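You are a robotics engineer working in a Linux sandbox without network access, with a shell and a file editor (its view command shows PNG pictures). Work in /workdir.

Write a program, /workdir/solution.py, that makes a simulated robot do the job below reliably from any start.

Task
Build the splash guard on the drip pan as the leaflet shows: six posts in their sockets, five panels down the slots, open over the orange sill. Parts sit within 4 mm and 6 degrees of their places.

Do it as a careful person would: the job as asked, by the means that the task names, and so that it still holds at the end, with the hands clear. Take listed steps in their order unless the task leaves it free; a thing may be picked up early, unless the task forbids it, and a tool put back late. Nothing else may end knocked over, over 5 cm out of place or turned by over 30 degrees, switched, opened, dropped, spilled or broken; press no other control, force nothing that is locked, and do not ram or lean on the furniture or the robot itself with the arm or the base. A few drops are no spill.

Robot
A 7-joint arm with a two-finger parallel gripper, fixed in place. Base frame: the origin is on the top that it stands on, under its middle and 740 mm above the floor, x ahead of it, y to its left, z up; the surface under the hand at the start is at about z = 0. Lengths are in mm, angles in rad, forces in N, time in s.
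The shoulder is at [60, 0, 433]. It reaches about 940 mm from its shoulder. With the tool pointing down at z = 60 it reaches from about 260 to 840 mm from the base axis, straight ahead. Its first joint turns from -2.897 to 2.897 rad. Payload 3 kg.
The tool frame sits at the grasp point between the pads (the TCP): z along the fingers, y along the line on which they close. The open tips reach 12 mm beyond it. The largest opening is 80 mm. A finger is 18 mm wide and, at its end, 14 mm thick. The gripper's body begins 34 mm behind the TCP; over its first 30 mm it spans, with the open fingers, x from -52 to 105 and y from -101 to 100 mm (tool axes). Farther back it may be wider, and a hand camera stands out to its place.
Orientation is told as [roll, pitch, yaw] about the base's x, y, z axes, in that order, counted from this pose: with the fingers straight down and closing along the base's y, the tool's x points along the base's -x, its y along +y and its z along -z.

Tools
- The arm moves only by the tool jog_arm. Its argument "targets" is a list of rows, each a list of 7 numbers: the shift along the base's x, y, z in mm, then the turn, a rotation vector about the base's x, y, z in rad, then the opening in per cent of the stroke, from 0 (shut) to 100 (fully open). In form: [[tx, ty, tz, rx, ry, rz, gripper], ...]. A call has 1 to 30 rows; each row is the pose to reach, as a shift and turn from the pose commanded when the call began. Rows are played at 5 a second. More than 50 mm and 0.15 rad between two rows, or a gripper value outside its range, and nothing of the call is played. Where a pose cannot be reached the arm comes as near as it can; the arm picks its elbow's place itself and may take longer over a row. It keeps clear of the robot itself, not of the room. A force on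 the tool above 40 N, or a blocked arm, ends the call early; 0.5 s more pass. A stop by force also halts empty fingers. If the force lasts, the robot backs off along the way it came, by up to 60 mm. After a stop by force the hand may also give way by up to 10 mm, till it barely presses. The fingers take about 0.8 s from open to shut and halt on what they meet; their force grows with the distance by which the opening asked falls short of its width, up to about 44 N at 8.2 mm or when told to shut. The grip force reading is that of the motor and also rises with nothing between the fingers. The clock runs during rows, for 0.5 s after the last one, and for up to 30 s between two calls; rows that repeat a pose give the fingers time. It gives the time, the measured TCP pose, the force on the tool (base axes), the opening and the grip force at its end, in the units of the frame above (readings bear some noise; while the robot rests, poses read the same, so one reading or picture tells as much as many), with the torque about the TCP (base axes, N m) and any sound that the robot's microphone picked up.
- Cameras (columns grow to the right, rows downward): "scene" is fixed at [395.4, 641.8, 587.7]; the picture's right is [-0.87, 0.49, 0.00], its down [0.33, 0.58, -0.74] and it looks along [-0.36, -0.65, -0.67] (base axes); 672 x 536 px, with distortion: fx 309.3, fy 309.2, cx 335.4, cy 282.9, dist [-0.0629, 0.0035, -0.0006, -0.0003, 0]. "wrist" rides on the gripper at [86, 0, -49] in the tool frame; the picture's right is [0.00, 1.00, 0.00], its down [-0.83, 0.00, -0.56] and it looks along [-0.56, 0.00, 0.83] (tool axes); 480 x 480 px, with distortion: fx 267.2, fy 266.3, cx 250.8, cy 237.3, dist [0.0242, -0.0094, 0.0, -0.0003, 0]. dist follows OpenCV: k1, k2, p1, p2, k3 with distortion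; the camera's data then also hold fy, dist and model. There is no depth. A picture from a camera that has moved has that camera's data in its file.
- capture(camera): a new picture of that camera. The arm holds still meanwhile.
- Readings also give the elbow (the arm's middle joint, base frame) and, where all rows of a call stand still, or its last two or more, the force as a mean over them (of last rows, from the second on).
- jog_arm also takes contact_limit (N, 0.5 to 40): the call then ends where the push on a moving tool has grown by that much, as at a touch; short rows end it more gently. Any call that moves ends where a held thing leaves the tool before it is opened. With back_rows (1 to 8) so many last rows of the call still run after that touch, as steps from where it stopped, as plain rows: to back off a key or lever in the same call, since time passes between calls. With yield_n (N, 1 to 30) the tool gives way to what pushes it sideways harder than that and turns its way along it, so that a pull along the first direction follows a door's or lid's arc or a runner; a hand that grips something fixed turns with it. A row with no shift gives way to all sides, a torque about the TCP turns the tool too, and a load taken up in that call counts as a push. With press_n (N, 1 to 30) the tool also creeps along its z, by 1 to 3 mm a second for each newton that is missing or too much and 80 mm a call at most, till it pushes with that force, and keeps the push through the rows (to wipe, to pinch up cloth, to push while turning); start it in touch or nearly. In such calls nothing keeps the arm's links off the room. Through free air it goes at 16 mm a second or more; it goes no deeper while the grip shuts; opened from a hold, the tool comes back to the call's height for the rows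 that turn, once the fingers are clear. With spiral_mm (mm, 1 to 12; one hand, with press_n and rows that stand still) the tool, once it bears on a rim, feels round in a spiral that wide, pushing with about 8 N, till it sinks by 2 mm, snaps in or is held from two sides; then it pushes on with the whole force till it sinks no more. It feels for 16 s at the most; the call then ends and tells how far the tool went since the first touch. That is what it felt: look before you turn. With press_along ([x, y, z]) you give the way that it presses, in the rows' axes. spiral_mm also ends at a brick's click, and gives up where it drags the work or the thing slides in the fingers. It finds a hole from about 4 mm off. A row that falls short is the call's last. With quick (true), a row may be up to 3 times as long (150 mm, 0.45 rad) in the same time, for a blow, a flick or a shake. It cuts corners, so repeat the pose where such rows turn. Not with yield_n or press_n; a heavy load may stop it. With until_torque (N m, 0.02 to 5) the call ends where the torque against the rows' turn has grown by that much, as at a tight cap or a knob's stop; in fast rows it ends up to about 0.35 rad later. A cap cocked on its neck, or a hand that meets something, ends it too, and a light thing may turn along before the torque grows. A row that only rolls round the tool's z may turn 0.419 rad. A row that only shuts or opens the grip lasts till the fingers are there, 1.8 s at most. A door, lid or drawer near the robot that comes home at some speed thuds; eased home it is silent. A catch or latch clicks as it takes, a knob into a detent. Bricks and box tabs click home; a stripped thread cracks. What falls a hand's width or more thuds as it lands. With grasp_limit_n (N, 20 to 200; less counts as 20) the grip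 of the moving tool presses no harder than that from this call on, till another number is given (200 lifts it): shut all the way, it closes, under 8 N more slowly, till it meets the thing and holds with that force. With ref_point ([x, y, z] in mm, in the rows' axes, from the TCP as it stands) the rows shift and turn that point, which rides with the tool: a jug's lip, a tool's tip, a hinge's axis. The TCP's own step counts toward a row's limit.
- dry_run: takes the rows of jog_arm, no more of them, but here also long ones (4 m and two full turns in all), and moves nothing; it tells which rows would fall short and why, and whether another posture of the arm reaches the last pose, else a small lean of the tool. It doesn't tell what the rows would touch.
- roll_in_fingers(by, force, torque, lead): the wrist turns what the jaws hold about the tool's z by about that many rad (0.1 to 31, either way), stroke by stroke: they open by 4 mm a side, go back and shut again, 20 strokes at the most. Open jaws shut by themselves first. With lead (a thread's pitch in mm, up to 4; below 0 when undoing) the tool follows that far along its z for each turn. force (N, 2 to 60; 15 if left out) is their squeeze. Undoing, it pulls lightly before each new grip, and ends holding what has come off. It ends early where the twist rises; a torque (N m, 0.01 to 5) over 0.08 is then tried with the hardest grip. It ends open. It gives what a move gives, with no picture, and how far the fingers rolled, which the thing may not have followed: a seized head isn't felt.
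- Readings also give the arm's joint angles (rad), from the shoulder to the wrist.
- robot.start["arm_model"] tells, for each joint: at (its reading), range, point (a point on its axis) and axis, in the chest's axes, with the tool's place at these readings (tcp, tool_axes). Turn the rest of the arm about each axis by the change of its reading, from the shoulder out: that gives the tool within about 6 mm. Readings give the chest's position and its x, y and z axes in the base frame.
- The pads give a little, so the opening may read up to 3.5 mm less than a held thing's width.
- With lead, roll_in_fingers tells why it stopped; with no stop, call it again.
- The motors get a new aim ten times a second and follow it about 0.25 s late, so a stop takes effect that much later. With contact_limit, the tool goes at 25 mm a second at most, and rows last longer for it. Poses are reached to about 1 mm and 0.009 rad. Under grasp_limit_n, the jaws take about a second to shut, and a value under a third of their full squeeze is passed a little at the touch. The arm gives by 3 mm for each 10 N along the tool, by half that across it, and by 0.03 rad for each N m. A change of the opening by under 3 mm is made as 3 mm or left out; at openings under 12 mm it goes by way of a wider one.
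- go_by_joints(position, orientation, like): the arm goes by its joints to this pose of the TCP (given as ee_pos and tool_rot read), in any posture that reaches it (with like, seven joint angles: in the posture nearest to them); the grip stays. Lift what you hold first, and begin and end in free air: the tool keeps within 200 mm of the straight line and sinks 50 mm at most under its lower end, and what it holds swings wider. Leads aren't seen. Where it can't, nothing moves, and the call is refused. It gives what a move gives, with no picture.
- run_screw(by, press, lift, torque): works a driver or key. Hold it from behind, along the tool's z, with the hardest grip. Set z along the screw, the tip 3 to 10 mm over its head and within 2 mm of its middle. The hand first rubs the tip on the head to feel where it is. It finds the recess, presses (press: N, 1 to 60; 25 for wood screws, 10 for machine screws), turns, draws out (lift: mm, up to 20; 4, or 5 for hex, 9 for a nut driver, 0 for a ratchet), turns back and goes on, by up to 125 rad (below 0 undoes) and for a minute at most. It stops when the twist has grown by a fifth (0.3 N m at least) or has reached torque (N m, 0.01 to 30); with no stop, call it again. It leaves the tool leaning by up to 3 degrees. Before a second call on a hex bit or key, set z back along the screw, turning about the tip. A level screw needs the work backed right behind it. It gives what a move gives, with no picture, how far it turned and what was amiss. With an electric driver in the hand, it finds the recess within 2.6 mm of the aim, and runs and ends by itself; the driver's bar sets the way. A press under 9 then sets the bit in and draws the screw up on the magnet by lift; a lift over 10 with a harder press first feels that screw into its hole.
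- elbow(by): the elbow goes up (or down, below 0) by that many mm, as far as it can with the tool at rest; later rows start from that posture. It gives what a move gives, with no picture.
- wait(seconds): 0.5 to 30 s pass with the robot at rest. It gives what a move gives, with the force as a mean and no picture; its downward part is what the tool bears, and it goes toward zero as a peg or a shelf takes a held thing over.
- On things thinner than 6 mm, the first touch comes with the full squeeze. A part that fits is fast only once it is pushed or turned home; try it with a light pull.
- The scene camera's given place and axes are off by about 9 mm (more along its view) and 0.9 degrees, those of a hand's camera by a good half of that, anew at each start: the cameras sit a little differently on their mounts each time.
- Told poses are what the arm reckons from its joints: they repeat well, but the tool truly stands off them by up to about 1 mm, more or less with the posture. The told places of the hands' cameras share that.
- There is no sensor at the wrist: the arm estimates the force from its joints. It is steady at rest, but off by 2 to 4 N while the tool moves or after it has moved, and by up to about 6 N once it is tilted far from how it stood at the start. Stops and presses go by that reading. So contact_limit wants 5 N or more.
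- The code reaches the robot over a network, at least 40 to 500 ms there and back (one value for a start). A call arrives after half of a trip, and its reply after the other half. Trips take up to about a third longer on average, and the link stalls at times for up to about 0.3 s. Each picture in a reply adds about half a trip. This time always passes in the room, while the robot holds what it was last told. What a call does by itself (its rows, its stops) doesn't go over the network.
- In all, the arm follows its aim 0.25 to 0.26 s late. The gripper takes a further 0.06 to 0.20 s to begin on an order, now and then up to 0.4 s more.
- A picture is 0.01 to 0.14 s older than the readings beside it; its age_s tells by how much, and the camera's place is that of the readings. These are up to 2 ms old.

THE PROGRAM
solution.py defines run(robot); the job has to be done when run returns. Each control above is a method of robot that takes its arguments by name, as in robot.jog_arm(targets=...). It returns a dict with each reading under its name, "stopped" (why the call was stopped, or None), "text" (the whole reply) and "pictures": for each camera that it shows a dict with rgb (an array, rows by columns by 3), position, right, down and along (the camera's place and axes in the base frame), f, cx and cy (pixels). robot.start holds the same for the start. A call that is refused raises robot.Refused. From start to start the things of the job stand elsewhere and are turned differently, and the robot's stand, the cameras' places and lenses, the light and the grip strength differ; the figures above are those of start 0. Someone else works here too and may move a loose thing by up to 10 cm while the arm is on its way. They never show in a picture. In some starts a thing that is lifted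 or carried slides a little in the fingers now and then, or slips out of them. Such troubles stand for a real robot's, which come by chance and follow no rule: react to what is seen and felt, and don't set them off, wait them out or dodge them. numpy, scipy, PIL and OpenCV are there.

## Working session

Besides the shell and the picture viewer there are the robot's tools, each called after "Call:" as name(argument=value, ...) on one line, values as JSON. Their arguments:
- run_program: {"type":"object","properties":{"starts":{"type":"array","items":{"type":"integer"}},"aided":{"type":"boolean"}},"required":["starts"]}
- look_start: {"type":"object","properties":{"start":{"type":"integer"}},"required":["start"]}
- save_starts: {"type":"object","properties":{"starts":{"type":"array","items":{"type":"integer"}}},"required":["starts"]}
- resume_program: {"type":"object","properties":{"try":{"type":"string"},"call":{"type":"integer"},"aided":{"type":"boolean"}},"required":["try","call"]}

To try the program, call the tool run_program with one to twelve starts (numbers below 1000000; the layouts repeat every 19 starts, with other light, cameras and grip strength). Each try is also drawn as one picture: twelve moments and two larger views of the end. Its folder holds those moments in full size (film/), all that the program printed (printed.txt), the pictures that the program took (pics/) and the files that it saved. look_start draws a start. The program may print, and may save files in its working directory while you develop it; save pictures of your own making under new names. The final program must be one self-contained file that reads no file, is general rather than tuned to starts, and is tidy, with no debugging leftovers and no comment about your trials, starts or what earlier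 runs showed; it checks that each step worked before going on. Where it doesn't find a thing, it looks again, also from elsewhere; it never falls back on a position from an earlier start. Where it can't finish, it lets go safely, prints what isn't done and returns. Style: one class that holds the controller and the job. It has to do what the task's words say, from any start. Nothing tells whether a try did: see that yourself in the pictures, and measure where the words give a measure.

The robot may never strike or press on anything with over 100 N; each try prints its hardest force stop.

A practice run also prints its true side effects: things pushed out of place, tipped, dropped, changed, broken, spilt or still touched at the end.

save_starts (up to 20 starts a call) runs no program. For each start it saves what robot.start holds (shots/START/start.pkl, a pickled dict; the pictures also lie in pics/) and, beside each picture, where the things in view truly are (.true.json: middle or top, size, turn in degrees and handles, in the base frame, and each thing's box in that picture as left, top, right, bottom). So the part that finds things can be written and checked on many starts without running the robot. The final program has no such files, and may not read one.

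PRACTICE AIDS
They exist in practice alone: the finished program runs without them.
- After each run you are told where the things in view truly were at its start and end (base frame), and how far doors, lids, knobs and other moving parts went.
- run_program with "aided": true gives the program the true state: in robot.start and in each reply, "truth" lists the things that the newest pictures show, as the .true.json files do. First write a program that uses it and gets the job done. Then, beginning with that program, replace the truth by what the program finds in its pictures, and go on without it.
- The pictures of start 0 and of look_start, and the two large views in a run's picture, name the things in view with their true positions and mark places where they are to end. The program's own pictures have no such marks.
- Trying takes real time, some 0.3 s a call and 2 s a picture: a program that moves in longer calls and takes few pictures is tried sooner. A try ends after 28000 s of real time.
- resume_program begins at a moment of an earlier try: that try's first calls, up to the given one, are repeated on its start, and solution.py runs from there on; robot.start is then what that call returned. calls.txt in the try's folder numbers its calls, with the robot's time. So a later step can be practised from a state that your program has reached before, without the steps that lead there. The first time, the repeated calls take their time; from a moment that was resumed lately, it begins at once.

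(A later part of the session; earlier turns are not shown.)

```bash
cd /workdir && python3 dev/pics.py runs/087_start1054 /tmp/a.png 3 138 152 166 171 175 180 198 203 207 && cat dev/un.py && cat src/23_held.py src/25_kinds.py
```

```text
[(138, '166_wrist.png'), (152, '182_wrist.png'), (166, '197_wrist.png'), (171, '203_wrist.png'), (175, '207_wrist.png'), (180, '213_wrist.png'), (198, '233_wrist.png'), (203, '238_wrist.png'), (207, '242_wrist.png')]
"""helpers for unaided runs (pictures + json only)"""
exec(open('/workdir/dev/ld.py').read())
import json
from pics import picmap
def upic(f):
    p=json.load(open(f[:-4]+'.json')); p['rgb']=cv2.imread(f)[:,:,::-1].copy(); return p
def umount(start):
    s=pickle.load(open(f'/workdir/shots/{start}/start.pkl','rb'))
    return inverse(tool_of(s))@camera_frame(s['pictures']['wrist'])
def ucalib(d,mount,pan):
    M=picmap(d); V={n:make_view(upic(M[n]),mount) for n in M if n<45 and 'wrist' in M[n]}
    ns=sorted(V)
    for i in range(len(ns)-3):
        q=[V[n] for n in ns[i:i+4]]
        if max(np.linalg.norm(v.tool[:3,3]-q[0].tool[:3,3]) for v in q)<8: return fit_mount(q,pan)
# ---------------------------------------------------------------- a part in the fingers
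# A silhouette is a list of features that count equally; a feature is a list of edges that all have to show.

def post_silhouette(eye):
    """A post as seen from above and aside: its flanks, the near rim of its shoulder and its top."""
    facing = math.atan2(eye[1], eye[0])
    grazing = math.acos(min(POST_RADIUS / np.hypot(*eye[:2]), 1.0))
    flanks = [segment(POST_RADIUS * heading(angle) - 28 * UP, POST_RADIUS * heading(angle) - (POST_BODY - 2) * UP,
                      heading(angle), 14) for angle in (facing - grazing, facing + grazing)]
    angles = facing + np.linspace(-1.15, 1.15, 25)
    shoulder = arc(POST_RADIUS, angles[np.abs((angles + np.pi / 3) % (2 * np.pi / 3) - np.pi / 3) > 0.36], -POST_BODY)
    return [[np.concatenate(flanks)], [shoulder], [POST_TOP[::2]]]


def panel_silhouette(eye):
    """A panel as seen from in or just beside its plane: its long sides, its ends, its narrow faces and their bends.

    Where the eye is far enough aside to see a face, the far rim bounds the panel on that side.
    """
    def bearings(points):
        return np.arctan2(points[:, 0] - eye[0], eye[2] - points[:, 2])

    def flank(chain, outward, wanted):
        rim = np.concatenate([np.linspace(a, b, 50) for a, b in zip(chain, chain[1:])])
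        points, ahead = (np.stack([np.interp(wanted + step, bearings(rim), coordinate) for coordinate in rim.T], 1)
                         for step in (0, 0.005))
        tangents = (ahead - points) / np.linalg.norm(ahead - points, axis=1, keepdims=True)
        return outline(points + outward * PANEL_THICK / 2, tangents, outward)

    def flanks(chain, *span):
        return [flank(near, -side, np.linspace(*span)), flank(chain, side, np.linspace(*span))]

    def across(corner):
        return segment(corner - 0.8 * side, corner + 0.8 * side, (1, 0, 0), 3)

    half = np.array([(EDGE_HALF, 0, -PANEL_HEIGHT), (PANEL_LENGTH / 2, 0, PANEL_CHAMFER - PANEL_HEIGHT),
                     (PANEL_LENGTH / 2, 0, -PANEL_CHAMFER), (EDGE_HALF, 0, 0)])
    corners, side = np.vstack([half * (-1, 1, 1), half[::-1]]), np.array([0.0, math.copysign(1, eye[1]), 0.0])
    start, end = bearings(corners).argmin(), bearings(corners).argmax()
    near, far = corners[start:end + 1], corners[np.arange(start, end - len(corners) - 1, -1)]
    bound, (first, last) = far if eye @ side > PANEL_THICK / 2 else near, bearings(near[[0, -1]])
    bends = [across(corner) for corner in near[1:-1] if np.linalg.norm(corner - eye) < 110]
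    return [flanks(bound, first + 0.05, last - 0.05, 24),
            flanks(bound, first + 0.012, first + 0.04, 4) + [across(near[0])],
            flanks(bound, last - 0.04, last - 0.012, 4) + [across(near[-1])],
            *([np.concatenate(edges)] for edges in (bends, flanks(near, first + 0.05, last - 0.05, 24)) if edges)]


def face_silhouette(eye):
    """The face that a panel turns to the eye."""
    face = shifted(PANEL_LYING, (0, np.sign(eye[1]) * PANEL_THICK / 2, 0))
    return [[moved(face, edge)] for edge in (np.concatenate(PANEL_RIM[::2]), PANEL_RIM[1], PANEL_RIM[3])]


def fit_held(view, kind, held):
    """A part's frame in the tool's after it may have slid between the pads, and how clearly (0 to 1) it shows there."""
    image = np.log(cv2.GaussianBlur(view.rgb, (0, 0), 0.8) + 15)
    features = [[moved(held, edge) for edge in feature]
                for feature in kind.silhouette(apply(inverse(view.tool @ held), view.frame[:3, 3]))]
    features = features[:1] + [feature for feature in features[1:]
                               if in_picture(view, project(view, apply(view.tool, feature[-1][:, 0])), 6).any()]
    edges = [edge for feature in features for edge in feature]
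    edge, spread = np.concatenate(edges), np.array(kind.slack)

    def marks(slides, reach):
        spins, shifts = view.tool[:3, :3] @ turn(slides[:, 3:]), apply(view.tool, slides[:, :3])
        on, along = (project(view, points @ spins.transpose(0, 2, 1) + shifts[:, None])
                     for points in (edge[:, 0], edge[:, 0] + 0.1 * edge[:, 1]))
        across = reach * (along - on)[..., ::-1] * (1, -1) / (np.linalg.norm(along - on, axis=2, keepdims=True) + 1e-9)
        steps = np.linalg.norm(sample(image, on - across) - sample(image, on + across), axis=2)
        means = edge_means(steps / (steps + kind.contrast), edges)
        return np.minimum.reduceat(means, np.cumsum([0] + [len(feature) for feature in features[:-1]]), axis=1).mean(1)

    random, kept = np.random.default_rng(0), np.zeros((1, 6))
    for width, count, reach in ((1.0, 16000, 3.0), (0.25, 6000, 2.5), (0.1, 3000, 2.0),
                                (0.04, 1500, 1.5), (0.02, 1000, 1.5)):
        scatter = width * spread * random.normal(size=(count, 6)) * random.uniform(0.1, 1.3, (count, 1))
        trials = np.vstack([kept, kept[random.integers(len(kept), size=count)] + scatter])
        kept = trials[np.argsort(0.05 * np.linalg.norm(trials / spread, axis=1) - marks(trials, reach))[:50]]
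    tool, _ = fit_edges(view, view.rgb, edge, nudged(view.tool, kept[0]),
                        (0.7, 0.5, 0.7, 0.01, 0.007, 0.004), (1.5,), 1.2)
    return inverse(view.tool) @ tool @ held, marks(kept[:1], 1.5)[0]


def locate_disc(view, frame, half):
    """The frame of the empty socket that shows within half of the given one, or None."""
    grid = plan_grid(frame, half + 16, half + 16, 1.0)
    for spot in peaks(disc_scores(view, grid, 1.0)[16:-16, 16:-16], 1, 0.35, 1):
        disc, borne = fit_edges(view, view.gray, disc_samples([0]) - outline(SOCKET_PLACES[0], 0, 0),
                                pose(grid[16:-16, 16:-16][spot], frame[:3, :3]),
                                (2, 2, 0.01, 1e-4, 1e-4, 1e-4), (2.5, 1.5), 3)
        if borne.mean() > 0.7:
            return disc
    return None


def locate_post(view, frame, half):
    """The frame of the post whose top shows within half of the given one, or None."""
    for top, _ in spot_post_tops(view, frame[:3, 3], half, 1):
        top, share = fit_post_top(view, top)
        if share > 0.5:
            return min((top @ third for third in THIRDS), key=lambda turned: gap(turned, frame)[1])
    return None


def locate_panel(view, frame, half):
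    """The frame of the panel whose top edge shows within half of the given one's line, or None."""
    for top, mark in spot_panel_tops(view, frame, 1, half, 1):
        top, share = fit_panel_top(view, top)
        if share > 0.5 and mark > 0.5:
            return shifted(top, top[:3, 0] * ((frame[:3, 3] - top[:3, 3]) @ top[:3, 0]))
    return None


def shows_pan(view, frame):
    """Whether the view bears the pan's frame out, by a socket or a post at most of its corners."""
    return sum(locate_disc(view, frame @ socket, 5) is not None
               or locate_post(view, frame @ socket @ pose(UP * POST_BODY), 5) is not None for socket in SOCKETS) > 3


def standing_posts(view, centre):
    tops = [fit_post_top(view, top) for top, _ in spot_post_tops(view, centre, 190, 10)]
    return [top for top, share in tops if share > 0.5]


def standing_panels(view, rack):
    tops = [fit_panel_top(view, top) for top, mark in spot_panel_tops(view, rack, 40, 140, 7) if mark > 0.5]
    return [top for top, share in tops if share > 0.8 and abs((inverse(rack) @ top)[0, 3]) < 35]


# ---------------------------------------------------------------- the kinds of part
# turns: the part's symmetries. grasps: tool frames in the part's frame. points, corners: its upper body and its ends.
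# entry: how deep it goes into its seat. drops: from how high it may be let go. hover, step_back, step_aside: from
# where the seat is sighted. slack: how it may slide in the fingers. store: the box round its full stock.
# dithers: shifts of the aim, one for each try. tries: how many with one grip. swivels: how a miss may turn it there.
# stock: the frames of the parts that stand ready, or None till they are looked for. placed: the filled seats.

def post_kind():
    styles = [(yaw, tilt) for tilt in np.radians([0, 12, -12, 22, -22, 32, 42]) for yaw in (np.pi / 3, 0.0)]
    ring = POST_RADIUS * heading(np.arange(8) * np.pi / 4)
    return Record(name="post", turns=THIRDS, thickness=2 * POST_RADIUS, opening=44.0, entry=POST_FOOT,
                  seats=[socket @ pose(UP * POST_BODY) for socket in SOCKETS],
                  grasps=[third @ hand_pose(-12 * UP, yaw, tilt) for yaw, tilt in styles for third in THIRDS],
                  grasp_costs=np.repeat([6 * abs(tilt) + 2 * (tilt < 0) + 0.5 * (yaw == 0) for yaw, tilt in styles], 3),
                  points=np.vstack([ring - depth * UP for depth in (0, 20, 40, 60, 80)]),
                  corners=np.array([0 * UP, -2 * POST_HALF * UP]),
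                  drops=(0.0,), hover=62.0, step_back=30.0, step_aside=0.0,
                  dithers=[(0, 0), (0, 0), (1.5, 0), (-0.8, 1.3), (-0.8, -1.3)], tries=5, swivels=(), press_at=(0, 0),
                  locate=locate_post, silhouette=post_silhouette, contrast=0.5, slack=(4, 0.5, 4, 0.004, 0.07, 0.003),
                  lying=POST_LYING, is_round=True, extent=(45, 0, 0), rim=POST_RIM, channel="is_blue", rim_contrast=0.6,
                  store=[(-382, -62, 0), (-228, 52, HOLDER_TOP_Z)], stock=None, placed=set())


def panel_kind():
    styles = [(0, 0), (12, 0), (-18, 0), (34, 0), (-34, 0), (18, 15), (34, 15), (18, 30), (34, 30), (34, 42),
              (52, 32), (52, 44), (59, 45), (54, 55), (-57, 0)]
    middles = (SOCKET_PLACES[:-1] + SOCKET_PLACES[1:]) / 2
    return Record(name="panel", turns=HALVES, thickness=PANEL_THICK, opening=26.0, entry=POST_BODY,
                  seats=[upright(middle + UP * PANEL_HEIGHT, (k + 2) * np.pi / 3) for k, middle in enumerate(middles)],
                  grasps=[half @ hand_pose((offset, 0, -6 if offset > 55 else -9), 0.0, math.radians(tilt))
                          for offset, tilt in styles for half in HALVES],
                  grasp_costs=np.repeat([abs(offset) / 12 + tilt / 10 for offset, tilt in styles], 2),
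                  points=np.array(list(product(np.linspace(-0.5, 0.5, 11) * PANEL_LENGTH, [0], (0, -20, -40, -60)))),
                  corners=np.array([(end * PANEL_LENGTH / 2, 0, -z) for end in (-1, 1) for z in (0, PANEL_HEIGHT)]),
                  drops=(0.0, 10.0, 20.0, 30.0), hover=107.0, step_back=0.0, step_aside=40.0,
                  dithers=[(0, 0), (0, 0), (2, 0), (-2, 0), (0, 2), (0, -2), (4, 0), (-4, 0)], tries=1,
                  swivels=(-0.26, -0.14, 0.14, 0.26), press_at=(0, 35, -35, 0),
                  locate=locate_panel, silhouette=panel_silhouette, contrast=0.15,
                  slack=(4, 0.5, 4, 0.004, 0.07, 0.003),
                  lying=PANEL_LYING, is_round=False, extent=(PANEL_LENGTH / 2, PANEL_HEIGHT / 2, 0), rim=PANEL_RIM,
                  channel="pale", rim_contrast=0.12,
                  store=[(237, -120, 0), (363, 112, RACK_TOP_Z)], stock=None, placed=set())


def pinched_kind(panels):
    """A panel that is held across its long edges, with the fingers pointing at its face."""
    upside_down = pose(-PANEL_HEIGHT * UP, turn([np.pi, 0, 0]))
    return Record(**{**vars(panels), "turns": HALVES + [half @ upside_down for half in HALVES],
                     "thickness": PANEL_HEIGHT - 1, "drops": (44.0, 52.0, 60.0, 68.0), "step_aside": 0.0,
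                     "tries": 8, "swivels": (), "silhouette": face_silhouette, "slack": (4, 0.5, 2, 0.03, 0.06, 0.01)})
```

View /tmp/a.png

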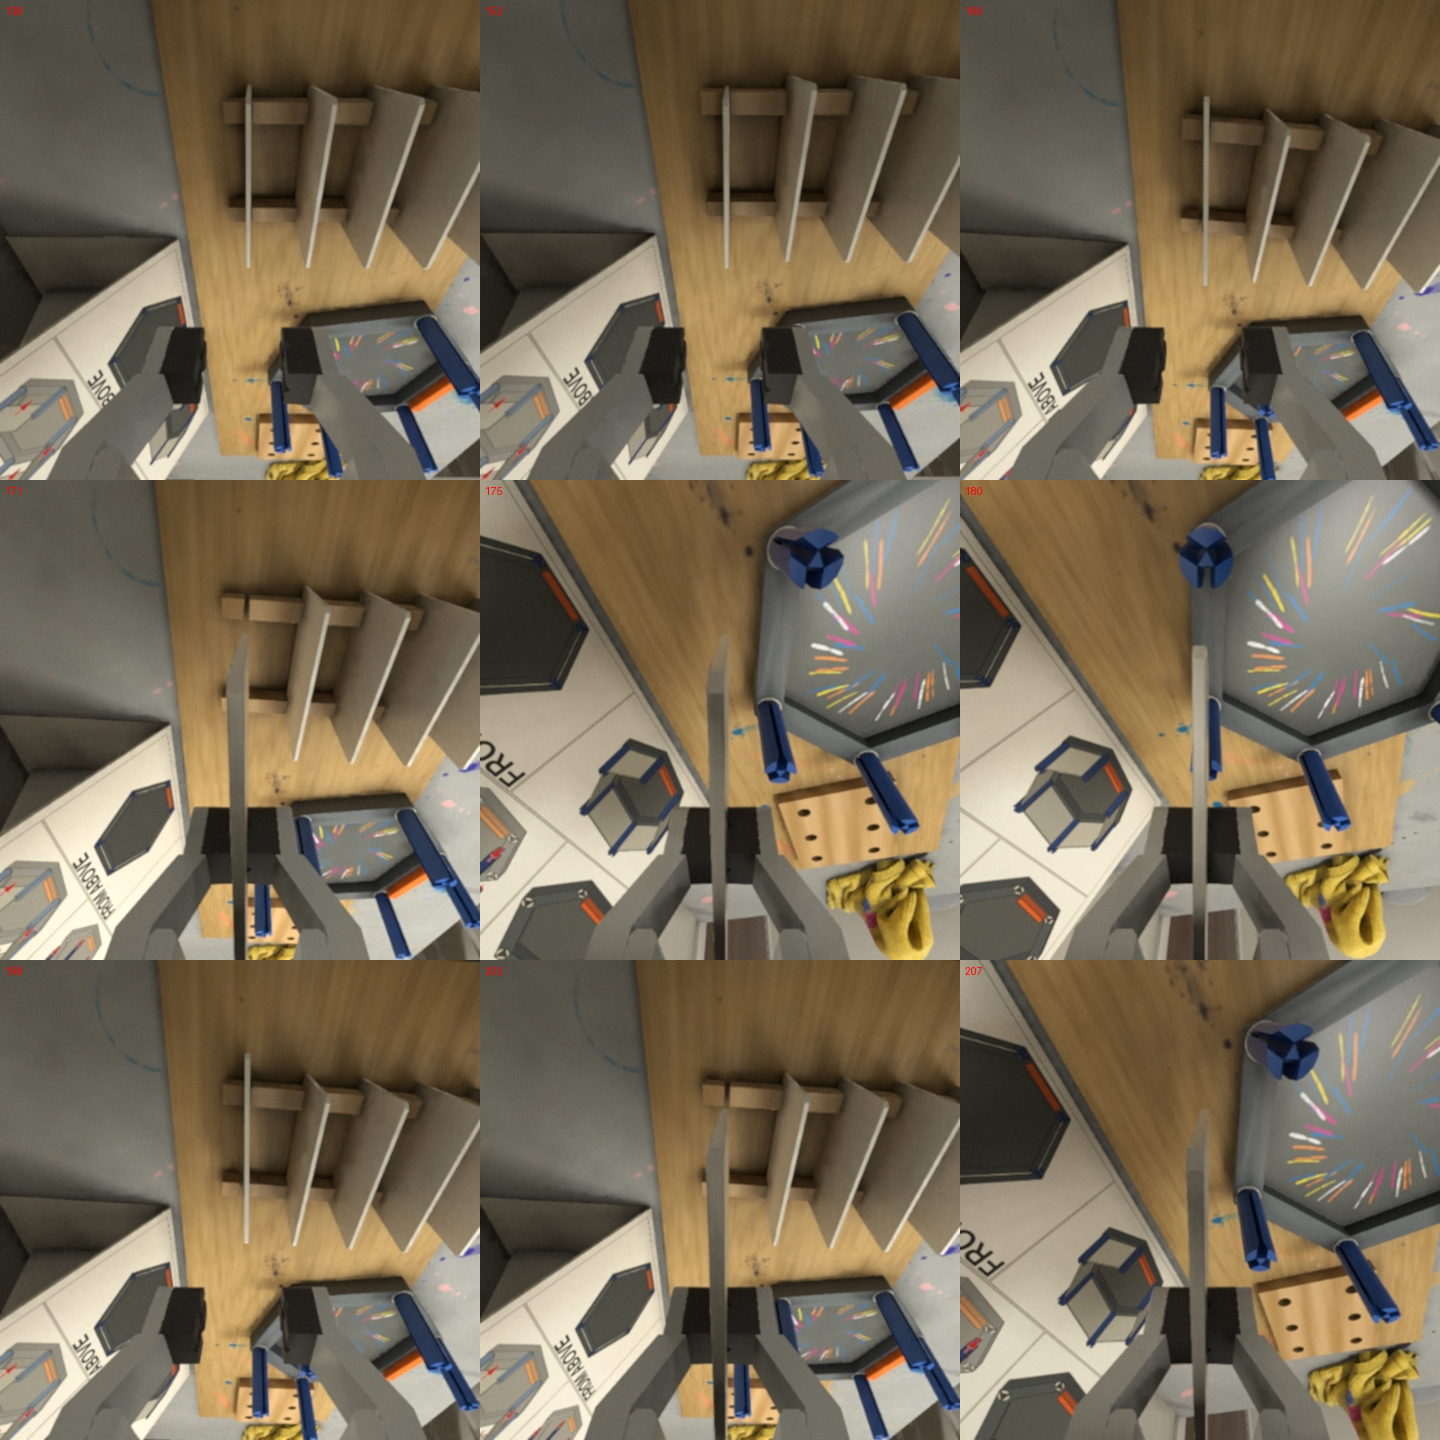

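```bash
cd /workdir && cat dev/mk.py | head -80; cat dev/q.py; cat src/40_job.py
```

```text
"""python3 dev/mk.py [RUN START CALL] [drops=[('panel',n_placed,height,dx,dy),..]] [stop=N installs] [extra=file] -> dev solution.py"""
import sys,re
exec(open('/workdir/dev/ld.py').read())
a=[x for x in sys.argv[1:] if '=' not in x]; o=dict(x.split('=',1) for x in sys.argv[1:] if '=' in x)
src=''.join(open(f).read() for f in sorted(glob.glob('/workdir/src/*.py')))
t=f"\n\nDROPS={o.get('drops','[]')}\nSTOP={o.get('stop',99)}\n"
if a:
    run,st,call=map(int,a); L=load(run,st); T={}
    for _,_,r in L[:call+1]:
        for x in r.get('truth') or []: T[x['name']]=x
    B,P=T['splash guard kit board'],T['hexagonal drip pan']; pl={'post':[],'panel':[]}
    for l in open(rundir(run,st)+'/printed.txt'):
        m=re.match(r'install@(\d+) == (\w+) (\d)',l)
        if m and int(m[1])<=call: pl[m[2]].append(int(m[3]))
    t+=f"RESUME=({(*B['centre'][:2],B['yaw'])},{(*P['centre'][:2],P['yaw'])},{mount_of(run,st).tolist()},{pl['post']},{pl['panel']})\n"
else: t+=f"RESUME={o.get('resume')}\n"
print(t.strip())
open('/workdir/solution.py','w').write(src+t+open('/workdir/dev/xbase.py').read()+open('/workdir/dev/inject.py').read()+(open(o['extra']).read() if 'extra' in o else '')+open('/workdir/dev/footer.py').read())
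import ast; ast.parse(open('/workdir/solution.py').read())
"""quality summary of dev runs"""
import sys,re,glob,numpy as np
for d in sorted(glob.glob(f'/workdir/runs/{int(sys.argv[1]):03d}_*')):
    t=open(d+'/printed.txt').read()
    yaw=float(re.search(r'^mount.* (\S+)$',t,re.M)[1])
    sc=[np.median([np.hypot(*eval(x)) for x in re.findall(r':(\[.*?\])',l)] or [9]) for l in t.split('\n') if l.startswith('sight_corners')]
    pr=[float(x) for x in re.findall(r'proud (\S+)',t)]
    print(d.split('/')[-1],f'yaw {yaw:.2f} pan shifts mean {np.mean(sc):.2f} max {max(sc):.1f} proud max {max(pr)} OUT {t.count("OUT")}',[l[:70] for l in t.split('\n') if re.match('Setback|The sp|Not done|Trace|DROP',l)])
    def sight_corners(self, view, half):
        """Where the view shows the pan's corners, each by its empty socket or by the top of its post."""
        corners = {}
        for number, socket in enumerate(SOCKETS):
            if number in self.posts.placed:
                frame = locate_post(view, self.seat(self.posts, number), half)
            else:
                frame = locate_disc(view, self.pan @ socket, half)
            if frame is not None:
                corners[number] = np.r_[frame[:2, 3], RIM_Z]
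        return corners

    def track_pan(self, view, seat):
        """Brings the pan's frame up to date, trusting most the corners next to the seat; tells how far it has moved."""
        corners = self.sight_corners(view, 8)
        places = apply(self.pan, SOCKET_PLACES)
        distances = np.linalg.norm((places - seat[:3, 3])[:, :2], axis=1)
        bearers = set(np.flatnonzero(distances < SOCKET_CIRCLE * 0.6))
        if len(corners) < len(bearers) or not bearers & set(corners):
            raise Setback("the pan is not where it was")
        seen = np.array([corners.get(number, place) for number, place in enumerate(places)])
        weights = [math.exp(-distance / 50) if number in corners else 1e-4 for number, distance in enumerate(distances)]
        self.pan = align(SOCKET_PLACES, seen, weights)
        return np.linalg.norm(apply(self.pan, SOCKET_PLACES) - places, axis=1).max()

    def find_pan(self):
        """Finds the pan anew, wherever it has been moved, and returns a picture of it."""
        for place in [self.pan[:3, 3]] + [apply(self.board, PAN_AT + (x, -40, 0)) for x in (0, -120, 120)]:
            for view in self.views_of(place, 340, 130):
                pan = search_pan(view, place, 300, 6, least=4)
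                if pan is None and self.calibrated:     # a fallen part may hide the sill
                    pan = self.pan
                if pan is not None and (not self.calibrated or shows_pan(view, pan)):
                    self.pan = pan
                    return view
        raise Setback("the pan is not to be seen")

    def fit_board(self, posts):
        """Corrects the board's frame by the posts in its holder; beyond doubt if they span the whole grid of holes."""
        seen, holes = np.array([post[:3, 3] * (1, 1, 0) for post in posts]), np.c_[HOLDER_GRID, np.zeros(6)]
        local = apply(inverse(self.board), seen)
        middle = (local.min(0) + local.max(0)) / 2
        distances = np.linalg.norm(local[:, None] - middle - holes, axis=2)
        if len(posts) > 2 and distances.min(1).max() < 20:
            self.board, self.board_doubt = align(HOLDER_AT + holes[distances.argmin(1)], seen), 0.0
        elif self.board_doubt:
            self.board = self.board @ pose(middle - HOLDER_AT)

    def survey(self, kind, views, spot):
        """The parts that stand ready, from as many of the views as it takes to find one for each empty seat."""
        parts, seats = [], [self.seat(kind, number) for number in range(len(kind.seats))]
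        for view in views:
            for part in spot(view):
                if min(gap(part, other)[0] for other in parts + seats) > 25:
                    parts.append(part)
            if len(parts) >= len(self.empty_seats(kind)):
                break
        return parts

    def survey_holder(self):
        """The posts that stand in the holder, nearest first."""
        centre = apply(self.board, HOLDER_AT + UP * HOLDER_TOP_Z)
        posts = self.survey(self.posts, self.views_of(centre, 220, 90), lambda view: standing_posts(view, centre))
        if posts:
            self.fit_board(posts)
        return sorted(posts, key=self.reach_to)

    def survey_rack(self):
        """The panels that stand in the rack, farthest first."""
        rack = self.board @ pose(RACK_AT + UP * RACK_TOP_Z)
        views = (view for lead, angles in ((110, (-90, 90)), (50, (-120, -60, 60, 120)))
                 for view in islice(self.views_of(rack[:3, 3], 230, lead, yaw_of(rack) + np.radians(angles)), 1))
        panels = self.survey(self.panels, views, lambda view: standing_panels(view, rack))
        return sorted(panels, key=self.reach_to, reverse=True)

    def reach_to(self, frame):
        return np.linalg.norm((frame[:3, 3] - self.chain.points[0])[:2])
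```

```bash
cd /workdir && sed -n 335,500p solution.py
```

```text
    drop = -4 * ndimage.gaussian_filter1d(profile, 2.5, axis=1, order=1, mode="nearest")
    if image.ndim == 3:
        drop = np.sqrt((drop ** 2).mean(2))
    best = 6 + (drop * (1 - 0.4 * (offsets / reach) ** 2))[:, 6:-6].argmax(1)
    rows = np.arange(len(edge))
    for _ in range(3):
        best += (drop[rows, best + 1] > drop[rows, best]).astype(int) - (drop[rows, best - 1] > drop[rows, best])
    before, peak, after = drop[rows, best - 1], drop[rows, best], drop[rows, best + 1]
    bend = np.minimum(before - 2 * peak + after, -1e-6)
    offset = offsets[best] + 0.25 * np.clip(0.5 * (before - after) / bend, -1, 1)
    pixels = pixels + offset[:, None] * normals
    return pixels, normals, (peak > contrast) & (np.abs(offset) < reach) & in_picture(view, pixels)


def fit_edges(view, image, edge, frame, spread, reaches, contrast=2.0):
    """Moves the frame till its edge lies on the picture's.

    spread tells how far each of its six freedoms is expected to be off. Returns the frame and, for each
    sample of the edge, whether the picture bears it out.
    """
    spread = np.r_[spread, 0.3]
    change = np.zeros(7)
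    for reach in reaches:
        pixels, normals, found = find_edges(view, image, moved(nudged(frame, change * spread), edge), reach, contrast)

        def misses(trial):
            seen = project(view, apply(nudged(frame, trial * spread), edge[:, 0]))
            return ((seen - pixels) * normals).sum(1) + trial[6] * spread[6]

        def residuals(trial):
            miss = misses(trial)[found] / 0.5
            scale = max(reach / 2, 1.0)
            return np.r_[np.sign(miss) * scale * np.sqrt(np.log1p((miss / scale) ** 2)), trial]

        change = least_squares(residuals, change, max_nfev=12).x
    return nudged(frame, change * spread), found & (np.abs(misses(change)) < 0.9)


# ---------------------------------------------------------------- the pan
# Its frame lies in the middle of the rim's plane; socket k is at k * 60 degrees, the sill between sockets 5 and 0.

SOCKETS = [upright(SOCKET_CIRCLE * heading(k * np.pi / 3), k * np.pi / 3) for k in range(6)]
SOCKET_PLACES = np.array([socket[:3, 3] for socket in SOCKETS])
SILL = np.linspace(SOCKET_PLACES[5], SOCKET_PLACES[0], 12)[2:-2] + 14 * UP
DISC_SAMPLES = 32
DISCS = np.concatenate([moved(socket, arc(DISC_RADIUS, np.arange(DISC_SAMPLES) * 2 * np.pi / DISC_SAMPLES))
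                        for socket in SOCKETS])


def disc_scores(view, grid, step):
    """How much each grid point looks like a white disc with a dark hole."""
    flat, covered = rectify(view, np.log(view.gray + 10), grid)
    radius = np.linalg.norm(plan_grid(pose(), 16, 16, step), axis=2)
    template = cv2.GaussianBlur(((radius < DISC_RADIUS) & (radius > 7)).astype(np.float32), (0, 0), 1.5 / step)
    return match(flat, template, 0.12) * covered


def sill_scores(view, frame):
    """For each side of the pan, the share of it that is orange."""
    shares = np.linspace(0.25, 0.75, 9)[:, None, None]
    points = SOCKET_PLACES * (1 - shares) + np.roll(SOCKET_PLACES, 1, 0) * shares + 10 * UP
    pixels = project(view, apply(frame, points))
    return (sample(cv2.dilate(view.is_orange, np.ones((3, 3))), pixels) * in_picture(view, pixels)).mean(0)


def search_pan(view, centre, half, slack, least):
    """The pan's rough frame from its sill and at least that many sockets, or posts in them; or None."""
    step = 2.0
    grid = plan_grid(pose((centre[0], centre[1], RIM_Z)), half, half, step)
    score = disc_scores(view, grid, step)
    found = [(grid[spot], score[spot]) for spot in peaks(score, 20 / step, 0.3, 40)]
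    tops = spot_post_tops(view, (centre[0], centre[1], RIM_Z + POST_BODY), half, 16, 1.5)
    found += [(top[:3, 3] - POST_BODY * UP, mark) for top, mark in tops]
    if len(found) < least:
        return None
    places, marks = map(np.array, zip(*found))
    best, best_mark = None, 0.0
    for a in places:
        for b in places[np.abs(np.linalg.norm(places - a, axis=1) - SOCKET_CIRCLE) < slack]:
            yaw = math.atan2(*(b - a)[1::-1]) - 2 * np.pi / 3
            frame = upright((a + b) / 2 - SOCKET_CIRCLE * math.cos(np.pi / 6) * heading(yaw + np.pi / 6), yaw)
            distances = np.linalg.norm(apply(frame, SOCKET_PLACES)[:, None] - places, axis=2)
            near, nearest = distances.min(1) < 1.5 * slack, distances.argmin(1)
            if near.sum() < least:
                continue
            frame = align(SOCKET_PLACES[near], places[nearest[near]])
            sill = sill_scores(view, frame)
            mark = marks[nearest[near]].sum() + 2 * sill.max()
            if sill.max() > 0.5 and mark > best_mark:
                best, best_mark = frame @ upright((0, 0, 0), sill.argmax() * np.pi / 3), mark
    return best


def align(model, seen, weights=None):
    """The upright frame that lays the model's points on those seen."""
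    middles = [np.average(points, 0, weights) for points in (model, seen)]
    a, b = (model - middles[0]) @ (1, 1j, 0), (seen - middles[1]) @ (1, 1j, 0)
    yaw = np.angle(np.average(b * a.conj(), weights=weights))
    return upright(middles[1] - turn(UP * yaw) @ middles[0], yaw)


def spot_sockets(view, frame, half):
    """The sockets that show near where the frame has them: their numbers and pixels."""
    numbers, pixels = [], []
    for k, socket in enumerate(SOCKETS):
        grid = plan_grid(frame @ socket, half + 16, half + 16, 1.0)
        score = disc_scores(view, grid, 1.0)[16:-16, 16:-16]
        for spot in peaks(score, 1, 0.45, 1):
            pixel = project(view, grid[16:-16, 16:-16][spot])
            if in_picture(view, pixel, 8):
                numbers.append(k)
                pixels.append(pixel)
    return numbers, np.array(pixels).reshape(-1, 2)


def disc_samples(numbers):
    return DISCS.reshape(6, DISC_SAMPLES, 3, 3)[list(numbers)].reshape(-1, 3, 3)


def fit_mount(views, frame, least):
    """The hand camera's mounting error and the pan's frame, if at least that many views of its sockets agree."""
    spread = np.array([6, 6, 10, 0.012, 0.012, 0.012, 50, 50, 0, 0.004, 0.004, 0.3, 0.3])   # mount, pan, bloom
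    spotted = [spot_sockets(view, frame, 26) for view in views]
    sights = [(view, numbers, pixels) for view, (numbers, pixels) in zip(views, spotted) if len(numbers) >= 2]

    def place(trial):
        for view in views:
            view.frame = nudged(view.told, trial[:6] * spread[:6])
        return nudged(frame, trial[6:12] * spread[6:12])

    def centre_misses(trial):
        pan = place(trial)
        return [(project(view, apply(pan, SOCKET_PLACES[numbers])) - pixels).ravel()
                for view, numbers, pixels in sights]

    def edges(trial):
        pan = place(trial)
        return [(view, moved(pan, disc_samples(numbers))) for view, numbers, _ in sights]

    def edge_misses(trial):
        return [((project(view, edge[:, 0]) - pixels) * normals).sum(1)[found] + trial[12] * spread[12]
                for (view, edge), (pixels, normals, found) in zip(edges(trial), seen)]

    change = least_squares(lambda trial: np.concatenate(centre_misses(trial) + [0.5 * trial]), np.zeros(len(spread)),
                           loss="soft_l1").x
    for loss in ("soft_l1", "cauchy"):
        seen = [find_edges(view, view.gray, edge, 2.5, 3.0) for view, edge in edges(change)]
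        change = least_squares(lambda trial: np.concatenate(edge_misses(trial) + [0.3 * trial]), change,
                               loss=loss, f_scale=0.4).x
    if sum(np.median(np.hypot(miss[::2], miss[1::2])) < 2 for miss in centre_misses(change)) < least:
        return None
    return change[:6] * spread[:6], place(change)


# ---------------------------------------------------------------- posts
# A post's frame lies in the middle of its top, z up along it, x through one of its three slots.

THIRDS = [upright((0, 0, 0), k * 2 * np.pi / 3) for k in range(3)]


def post_top_outline():
    lip = math.sqrt(POST_RADIUS ** 2 - NOTCH_HALF ** 2)
    first = math.asin(NOTCH_HALF / POST_RADIUS) + 0.12
    third = np.concatenate([arc(POST_RADIUS - 0.1, np.linspace(first, 2 * np.pi / 3 - first, 10)),
                            segment((4, NOTCH_HALF, 0), (lip - 0.7, NOTCH_HALF, 0), (0, -1, 0), 6),
                            segment((4, -NOTCH_HALF, 0), (lip - 0.7, -NOTCH_HALF, 0), (0, 1, 0), 6),
```

```bash
cd /workdir && cat dev/footer.py; cat dev/xbase.py | head -60; grep -n "def calibrate" -A32 solution.py; python3 dev/mk.py stop=8
```

```text
import pickle as _pk, time as _tm, traceback as _tb
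class _Spy:
    def __init__(s, robot):
        s._r = robot; s.start = robot.start; s.Refused = robot.Refused; s._log = [('start', {}, dict(robot.start))]; s._n = 0; s._notes = []
    def __getattr__(s, name):
        def f(**kw):
            try: r = getattr(s._r, name)(**kw)
            except s.Refused as e:
                print(f'  #REFUSED {name} {np.round(kw.get("like",[]),2)} {e}'); raise
            s._n += 1; s._log.append((name, kw, dict(r)))
            if 'ee_pos' in r:
                x = ''
                if name == 'go_by_joints': x = f" dq={np.abs(np.array(kw['like'])-r['joint angles']).max():.2f}"
                odd = [l for l in r['text'].split('\n') if any(w in l for w in ('leant', 'sound', 'heard', 'short', 'slid', 'left'))]
                print(f"  #{s._n} {name[:3]} t={r['time']} p={r['ee_pos']} F={r['wrist_force']} w={r['gripper_width']} q={np.round(r['joint angles'],2).tolist()}{x} {(r['stopped'] or '')[:60]}")
                if name == 'elbow': print('ELBOW', s._n, kw)
                if odd: print('ODD', s._n, odd)
            else:
                print(f"  #{s._n} {name} {r['text'] if name!='capture' else kw}")
                if r.get('would fall short'): print('DRY', s._n, r['text'][:150])
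            return r
        return f
def _trace(spy):
    G = GuardBuilder
    def wrap(owner, name, say):
        get, put = (globals().get, globals().__setitem__) if owner is None else (lambda n: getattr(owner, n, None), lambda n, v: setattr(owner, n, v))
        old = get(name)
        if old is None: return
        def new(*a, **k):
            before = {x: getattr(a[0], x) for x in ('pan', 'board')} if owner else None
            r = old(*a, **k)
            try:
                t = say(r, before, *a, **k)
                if t: print(f'{name}@{spy._n}', t)
            except Exception: print(_tb.format_exc())
            return r
        put(name, new)
    r1 = lambda x: np.round(np.asarray(x, float), 1).tolist()
    def rel(a, b):
        d = inverse(a) @ b; return f'{r1(d[:3,3])} {r1(np.degrees(turn_vector(d[:3,:3])))}'
    def held(r, _, view, kind, h):
        spy._notes.append(('held', spy._n, h, r[0])); low = np.array([0, 0, -90.])
        return f'top {r1(r[0][:3,3]-h[:3,3])} low {r1(apply(r[0],low)-apply(h,low))} share {r[1]:.2f} tilt {np.degrees(np.arctan2(h[0,2],-h[2,2])):.0f} x {h[0,3]:.0f}'
    def loc(r, _, view, frame, half):
        if __import__('sys')._getframe(2).f_code.co_name in ('fetch', 'install'): return 'NONE' if r is None else rel(frame, r)
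    wrap(None, 'fit_held', held)
    wrap(None, 'locate_post', loc); wrap(None, 'locate_panel', loc)
    wrap(G, 'calibrate', lambda r, b, s: print('mount', s.mount_error.round(4).tolist(), s.pan[:3,3].round(2), np.degrees(yaw_of(s.pan))))
    wrap(G, 'sight_corners', lambda r, b, s, *a: ' '.join(f'{k}:{r1((p-apply(s.pan,SOCKET_PLACES[k]))[:2])}' for k, p in r.items()) or 'none')
    wrap(G, 'find_pan', lambda r, b, s, *a: rel(b['pan'], s.pan))
    for n in ('survey_holder', 'survey_rack'): wrap(G, n, lambda r, b, s, *a: str([r1((inverse(s.board) @ f)[:2,3]) for f in r]))
    wrap(G, 'lower', lambda r, b, s, *a, **k: f'press {r-OVERSHOOT:.1f}' if a[1:]==(14,) else ''); wrap(G, 'insert', lambda r, b, s, *a: 'OUT' if r is None else f'proud {r:.1f}'); wrap(G, 'put_back', lambda *a: 'done'); wrap(G, 'inspect', lambda r, b, s: f'{s.posts.placed} {s.panels.placed}')
    def done(r, b, s, number):
        return f'== {"panel" if s.panels.placed else "post"} {number}'
    def truth(name):
        T = [x for _, _, r in spy._log[-12:] for x in r.get('truth') or [] if name in x['name'] and 3 < x['tilt'] < 177]
        return T and (T[-1]['centre'], T[-1]['tilt'], T[-1]['yaw'])
    wrap(None, 'search_fallen', lambda r, b, views, kind, *a: f"n={len(views)} {r[0] is not None and (r1(r[0][:3,3]), r1(np.degrees(Rotation.from_matrix(r[0][:3,:3]).as_euler('xyz'))))} mark {r[1]:.2f} truth {truth(kind.name)}")
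    for n in ('pinch', 'stand_up', 'drag', 'shove', 'set_down', 'deepen'): wrap(G, n, lambda r, b, s, *a: f'w={s.width}')
    wrap(G, 'install', done)
_run = run
def run(robot):
    np.set_printoptions(suppress=True, precision=3, linewidth=200)
    spy = _Spy(robot); _trace(spy); t = _tm.process_time()
    try: _run(spy)
    except Exception: print(_tb.format_exc())
    finally:
        for i, (_n, _k, _r) in enumerate(spy._log):
            for _p in (_r.get('pictures') or {}).values() if i else ():
                _p['rgb'] = cv2.imencode('.jpg', _p['rgb'], [cv2.IMWRITE_JPEG_QUALITY, 98, cv2.IMWRITE_JPEG_SAMPLING_FACTOR, cv2.IMWRITE_JPEG_SAMPLING_FACTOR_444])[1]
        _pk.dump(spy._log, open('log.pkl', 'wb')); _pk.dump(spy._notes, open('notes.pkl', 'wb'))
    print('cpu', round(_tm.process_time() - t)); print(' ' * 3000)

np.set_printoptions(suppress=True, precision=2, linewidth=200)
def restore(robot,board,pan,mount,posts,panels):
    st=robot.start
    if 'ee_pos' not in st:
        st=dict(robot.wait(seconds=0.5)); st['pictures']=robot.start['pictures']; st['arm_model']=robot.start.get('arm_model'); robot.start=st
    b=GuardBuilder(robot)
    b.board=upright((*board[:2],0),np.radians(board[2])); b.board_doubt=0; b.pan=upright((*pan[:2],32),np.radians(pan[2]+300))
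    b.posts.placed.update(posts); b.panels.placed.update(panels); b.mount_error=np.array(mount,float); b.calibrated=True
    return b
def say(b,tag,name='panel',pic=False):
    r=b.robot.capture(camera='wrist'); T=[x for x in r.get('truth',[]) if name in x['name']]
    x=min(T,key=lambda x:np.linalg.norm(np.array(x['centre'])-b.tool[:3,3])) if T else {}
    print(tag,b.tool[:3,3].round(1),'w',b.width,'F',b.force,(b.stopped or '')[:40],'|',x.get('centre'),x.get('yaw'),x.get('tilt'),x.get('foot_top_z'))
def about(frame,point,vector):
    R=turn(vector); return pose(point+R@(frame[:3,3]-point),R@frame[:3,:3])
1308:    def calibrate(self):
1309-        """Finds how the hand camera sits on its mount, by rolling the wrist over the pan and by views from its sides.
1310-
1311-        Only the latter tell a turn of the camera round the tool's axis from a turn of the pan.
1312-        """
1313-        middle = self.pan[:3, 3] * (1, 1, 0)
1314-        bearing = math.atan2(*(middle - self.chain.points[0])[1::-1])
1315-        self.travel_to_best([[hand_pose(middle + 250 * UP, bearing + turned)] for turned in (-0.8, -0.4, 0.0)])
1316-        views = [self.look()]
1317-        for roll in np.linspace(self.joints[6], max(self.joints[6] - 3.6, self.chain.low[6] + 0.1), 4)[1:]:
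1318-            joints = np.r_[self.joints[:6], roll]
1319-            self.travel(self.tool_at(joints), joints)
1320-            views.append(self.look())
1321-        pans = [pan for pan in (search_pan(view, middle, 320, 8, least=3) for view in views) if pan is not None]
1322-        views += islice(self.views_of(self.pan[:3, 3], 220, 230), 2)
1323-        fitted = fit_mount(views, pans[-1] if pans else self.pan, least=5)
1324-        if fitted is None:
1325-            raise Setback("the views of the pan do not agree")
1326-        self.mount_error, pan = fitted
1327-        self.pan = upright(np.r_[pan[:2, 3], RIM_Z], yaw_of(pan))
1328-        self.calibrated = True
1329-
1330-    def sight_corners(self, view, half):
1331-        """Where the view shows the pan's corners, each by its empty socket or by the top of its post."""
1332-        corners = {}
1333-        for number, socket in enumerate(SOCKETS):
1334-            if number in self.posts.placed:
1335-                frame = locate_post(view, self.seat(self.posts, number), half)
1336-            else:
1337-                frame = locate_disc(view, self.pan @ socket, half)
1338-            if frame is not None:
1339-                corners[number] = np.r_[frame[:2, 3], RIM_Z]
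1340-        return corners
DROPS=[]
STOP=8
RESUME=None
```

Call:
run_program(starts=[1054], aided=true)

```text
start 1054: the program ran to its end; ended at 298 s after 196 calls; force stops 0; side effects: none; picture: runs/088_start1054/film.png
truly, at the start (base frame, mm): hexagonal drip pan middle [484.0, 162.0, 27.0], turned -154.0 degrees; slotted corner post middle [755.0, 380.0, 60.0], turned -135.0 degrees; slotted corner post middle [709.0, 334.0, 60.0], turned -110.0 degrees; slotted corner post middle [663.0, 288.0, 60.0], turned -85.0 degrees; slotted corner post middle [819.0, 317.0, 60.0], turned -60.0 degrees; slotted corner post middle [773.0, 271.0, 60.0], turned -35.0 degrees; slotted corner post middle [727.0, 225.0, 60.0], turned -10.0 degrees; guard panel middle [246.0, -58.0, 48.0], turned -135.0 degrees; guard panel middle [280.0, -92.0, 48.0], turned -135.0 degrees; guard panel middle [314.0, -126.0, 48.0], turned -135.0 degrees; guard panel middle [348.0, -160.0, 48.0], turned -135.0 degrees; guard panel middle [382.0, -194.0, 48.0], turned -135.0 degrees; splash guard kit board middle [529.0, 83.0, 14.0], turned -135.0 degrees
truly, at the end (base frame, mm): hexagonal drip pan middle [485.0, 161.0, 27.0], turned -154.0 degrees; slotted corner post middle [494.0, 296.0, 66.0], turned -154.0 degrees; slotted corner post middle [606.0, 221.0, 66.0], turned -94.0 degrees; slotted corner post middle [597.0, 86.0, 66.0], turned -154.0 degrees; slotted corner post middle [372.0, 236.0, 66.0], turned 146.0 degrees; slotted corner post middle [364.0, 101.0, 66.0], turned -154.0 degrees; slotted corner post middle [476.0, 26.0, 66.0], turned -94.0 degrees; guard panel middle [246.0, -58.0, 48.0], turned -135.0 degrees; guard panel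 middle [280.0, -92.0, 48.0], turned -135.0 degrees; guard panel middle [314.0, -126.0, 48.0], turned -135.0 degrees; guard panel middle [602.0, 152.0, 72.0], turned -94.0 degrees; guard panel middle [536.0, 56.0, 72.0], turned -154.0 degrees; splash guard kit board middle [529.0, 83.0, 14.0], turned -135.0 degrees; splash guard leaflet middle [718.0, -106.0, 133.0], turned -135.0 degrees
```

```bash
cd /workdir && grep -v "^  #" runs/088_start1054/printed.txt | cut -c1-170
```

```text
survey_holder@4 [[-239.3, -50.4], [-239.3, 40.5], [-305.0, -50.4], [-305.0, 40.4], [-370.8, -50.4], [-370.6, 40.3]]
find_pan@7 [-23.5, -15.2, 0.0] [0.0, 0.0, -78.8]
mount [2.1786, 2.4316, 4.9867, -0.0019, 0.0031, -0.006] [484.09 161.57  32.  ] 146.30733320727498
survey_holder@21 [[-240.1, -49.9], [-240.1, 40.0], [-305.0, -50.0], [-304.9, 39.9], [-370.0, -50.0], [-369.9, 39.9]]
fit_held@30 top [-0.8, 0.2, -0.3] low [-1.1, 0.3, -0.3] share 0.52 tilt 0 x 0
fit_held@34 top [-0.0, 0.1, 0.0] low [-0.1, -0.2, 0.0] share 0.57 tilt 0 x -1
sight_corners@34 1:[-0.7, 0.1] 2:[-0.6, -0.1] 3:[-0.4, -0.0] 4:[-0.4, 0.1]
insert@36 proud 0.3
install@39 == post 3
fit_held@48 top [-0.4, 0.1, -0.2] low [-0.5, 0.3, -0.2] share 0.59 tilt 0 x 0
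fit_held@52 top [-0.0, -0.0, 0.0] low [0.1, -0.1, 0.0] share 0.56 tilt 0 x -0
sight_corners@52 0:[0.3, 0.6] 1:[-0.1, 0.5] 2:[-0.1, 0.1] 3:[-0.1, -0.0]
insert@54 proud 0.2
install@57 == post 2
fit_held@66 top [-0.3, 0.1, -0.2] low [-1.0, 0.0, -0.2] share 0.54 tilt 0 x 0
fit_held@70 top [-0.0, 0.0, 0.0] low [0.0, 0.2, 0.0] share 0.60 tilt 0 x -0
sight_corners@70 4:[0.3, -0.1] 5:[-0.0, -0.2]
insert@72 proud 0.1
install@75 == post 4
ODD 83 ['stopped in row 4: the held thing left the tool; the commanded pose is now the measured one']
Setback: stopped in row 4: the held thing left the tool; the commanded pose is now the measured one.
find_pan@86 [-0.9, -0.8, 0.0] [0.0, 0.0, 0.2]
inspect@86 {2, 3, 4} set()
survey_holder@88 [[-305.6, 38.9], [-369.7, -49.7], [-369.8, 40.1]]
ODD 96 ['stopped in row 5: the held thing left the tool; the commanded pose is now the measured one']
Setback: stopped in row 5: the held thing left the tool; the commanded pose is now the measured one.
find_pan@99 [0.1, 0.2, 0.0] [0.0, 0.0, -0.0]
inspect@99 {2, 3, 4} set()
survey_holder@101 [[-304.9, 39.4], [-370.0, -49.7], [-369.9, 39.9]]
fit_held@110 top [-0.3, 0.2, -0.4] low [-0.6, 0.3, -0.4] share 0.57 tilt 12 x 2
fit_held@115 top [0.1, 0.0, -0.0] low [0.1, -0.1, -0.0] share 0.50 tilt 12 x 2
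sight_corners@115 0:[-0.6, 0.8] 1:[-1.1, 0.4] 2:[-0.8, -0.2]
insert@117 proud 0.6
install@120 == post 1
fit_held@130 top [-0.7, 0.1, -0.3] low [-1.1, 0.2, -0.3] share 0.58 tilt 12 x 2
fit_held@134 top [0.2, 0.1, -0.2] low [0.3, 0.0, -0.2] share 0.57 tilt 12 x 2
sight_corners@134 0:[-0.1, -1.2] 5:[-0.1, -0.8]
insert@136 proud 0.4
install@139 == post 5
fit_held@148 top [-0.5, 0.1, 0.2] low [-0.8, 0.2, 0.0] share 0.66 tilt 22 x 4
fit_held@152 top [0.3, 0.1, -0.2] low [0.4, -0.0, -0.2] share 0.52 tilt 22 x 4
sight_corners@152 0:[0.4, 1.0]
insert@154 proud 0.5
install@157 == post 0
survey_rack@159 [[301.2, 92.6], [301.2, 44.5], [301.2, -3.5], [300.5, -51.3], [302.0, -99.2]]
fit_held@169 top [-2.1, 0.1, 0.5] low [-1.7, 0.2, 0.5] share 0.54 tilt -0 x 0
fit_held@173 top [0.4, 0.1, -0.9] low [-0.1, 0.1, -0.9] share 0.65 tilt -0 x -2
sight_corners@173 2:[-0.4, -0.1] 3:[-0.5, 0.2] 4:[-0.3, 0.4]
insert@175 proud 0.1
install@178 == panel 2
fit_held@187 top [-2.6, 0.1, 0.9] low [-1.8, 0.2, 0.9] share 0.59 tilt -0 x 0
fit_held@191 top [0.6, 0.1, -1.4] low [-0.1, -0.1, -1.4] share 0.63 tilt -0 x -3
sight_corners@191 3:[-0.2, -0.2] 4:[0.4, -0.4] 5:[0.2, -0.4]
insert@193 proud 0.1
install@196 == panel 3
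STOPPED
cpu 40
                                                                                                                                                                          
```

Call:
save_starts(starts=[1054])

```text
shots/1054: start.pkl, pics/000_scene.true.json, pics/000_wrist.true.json
```

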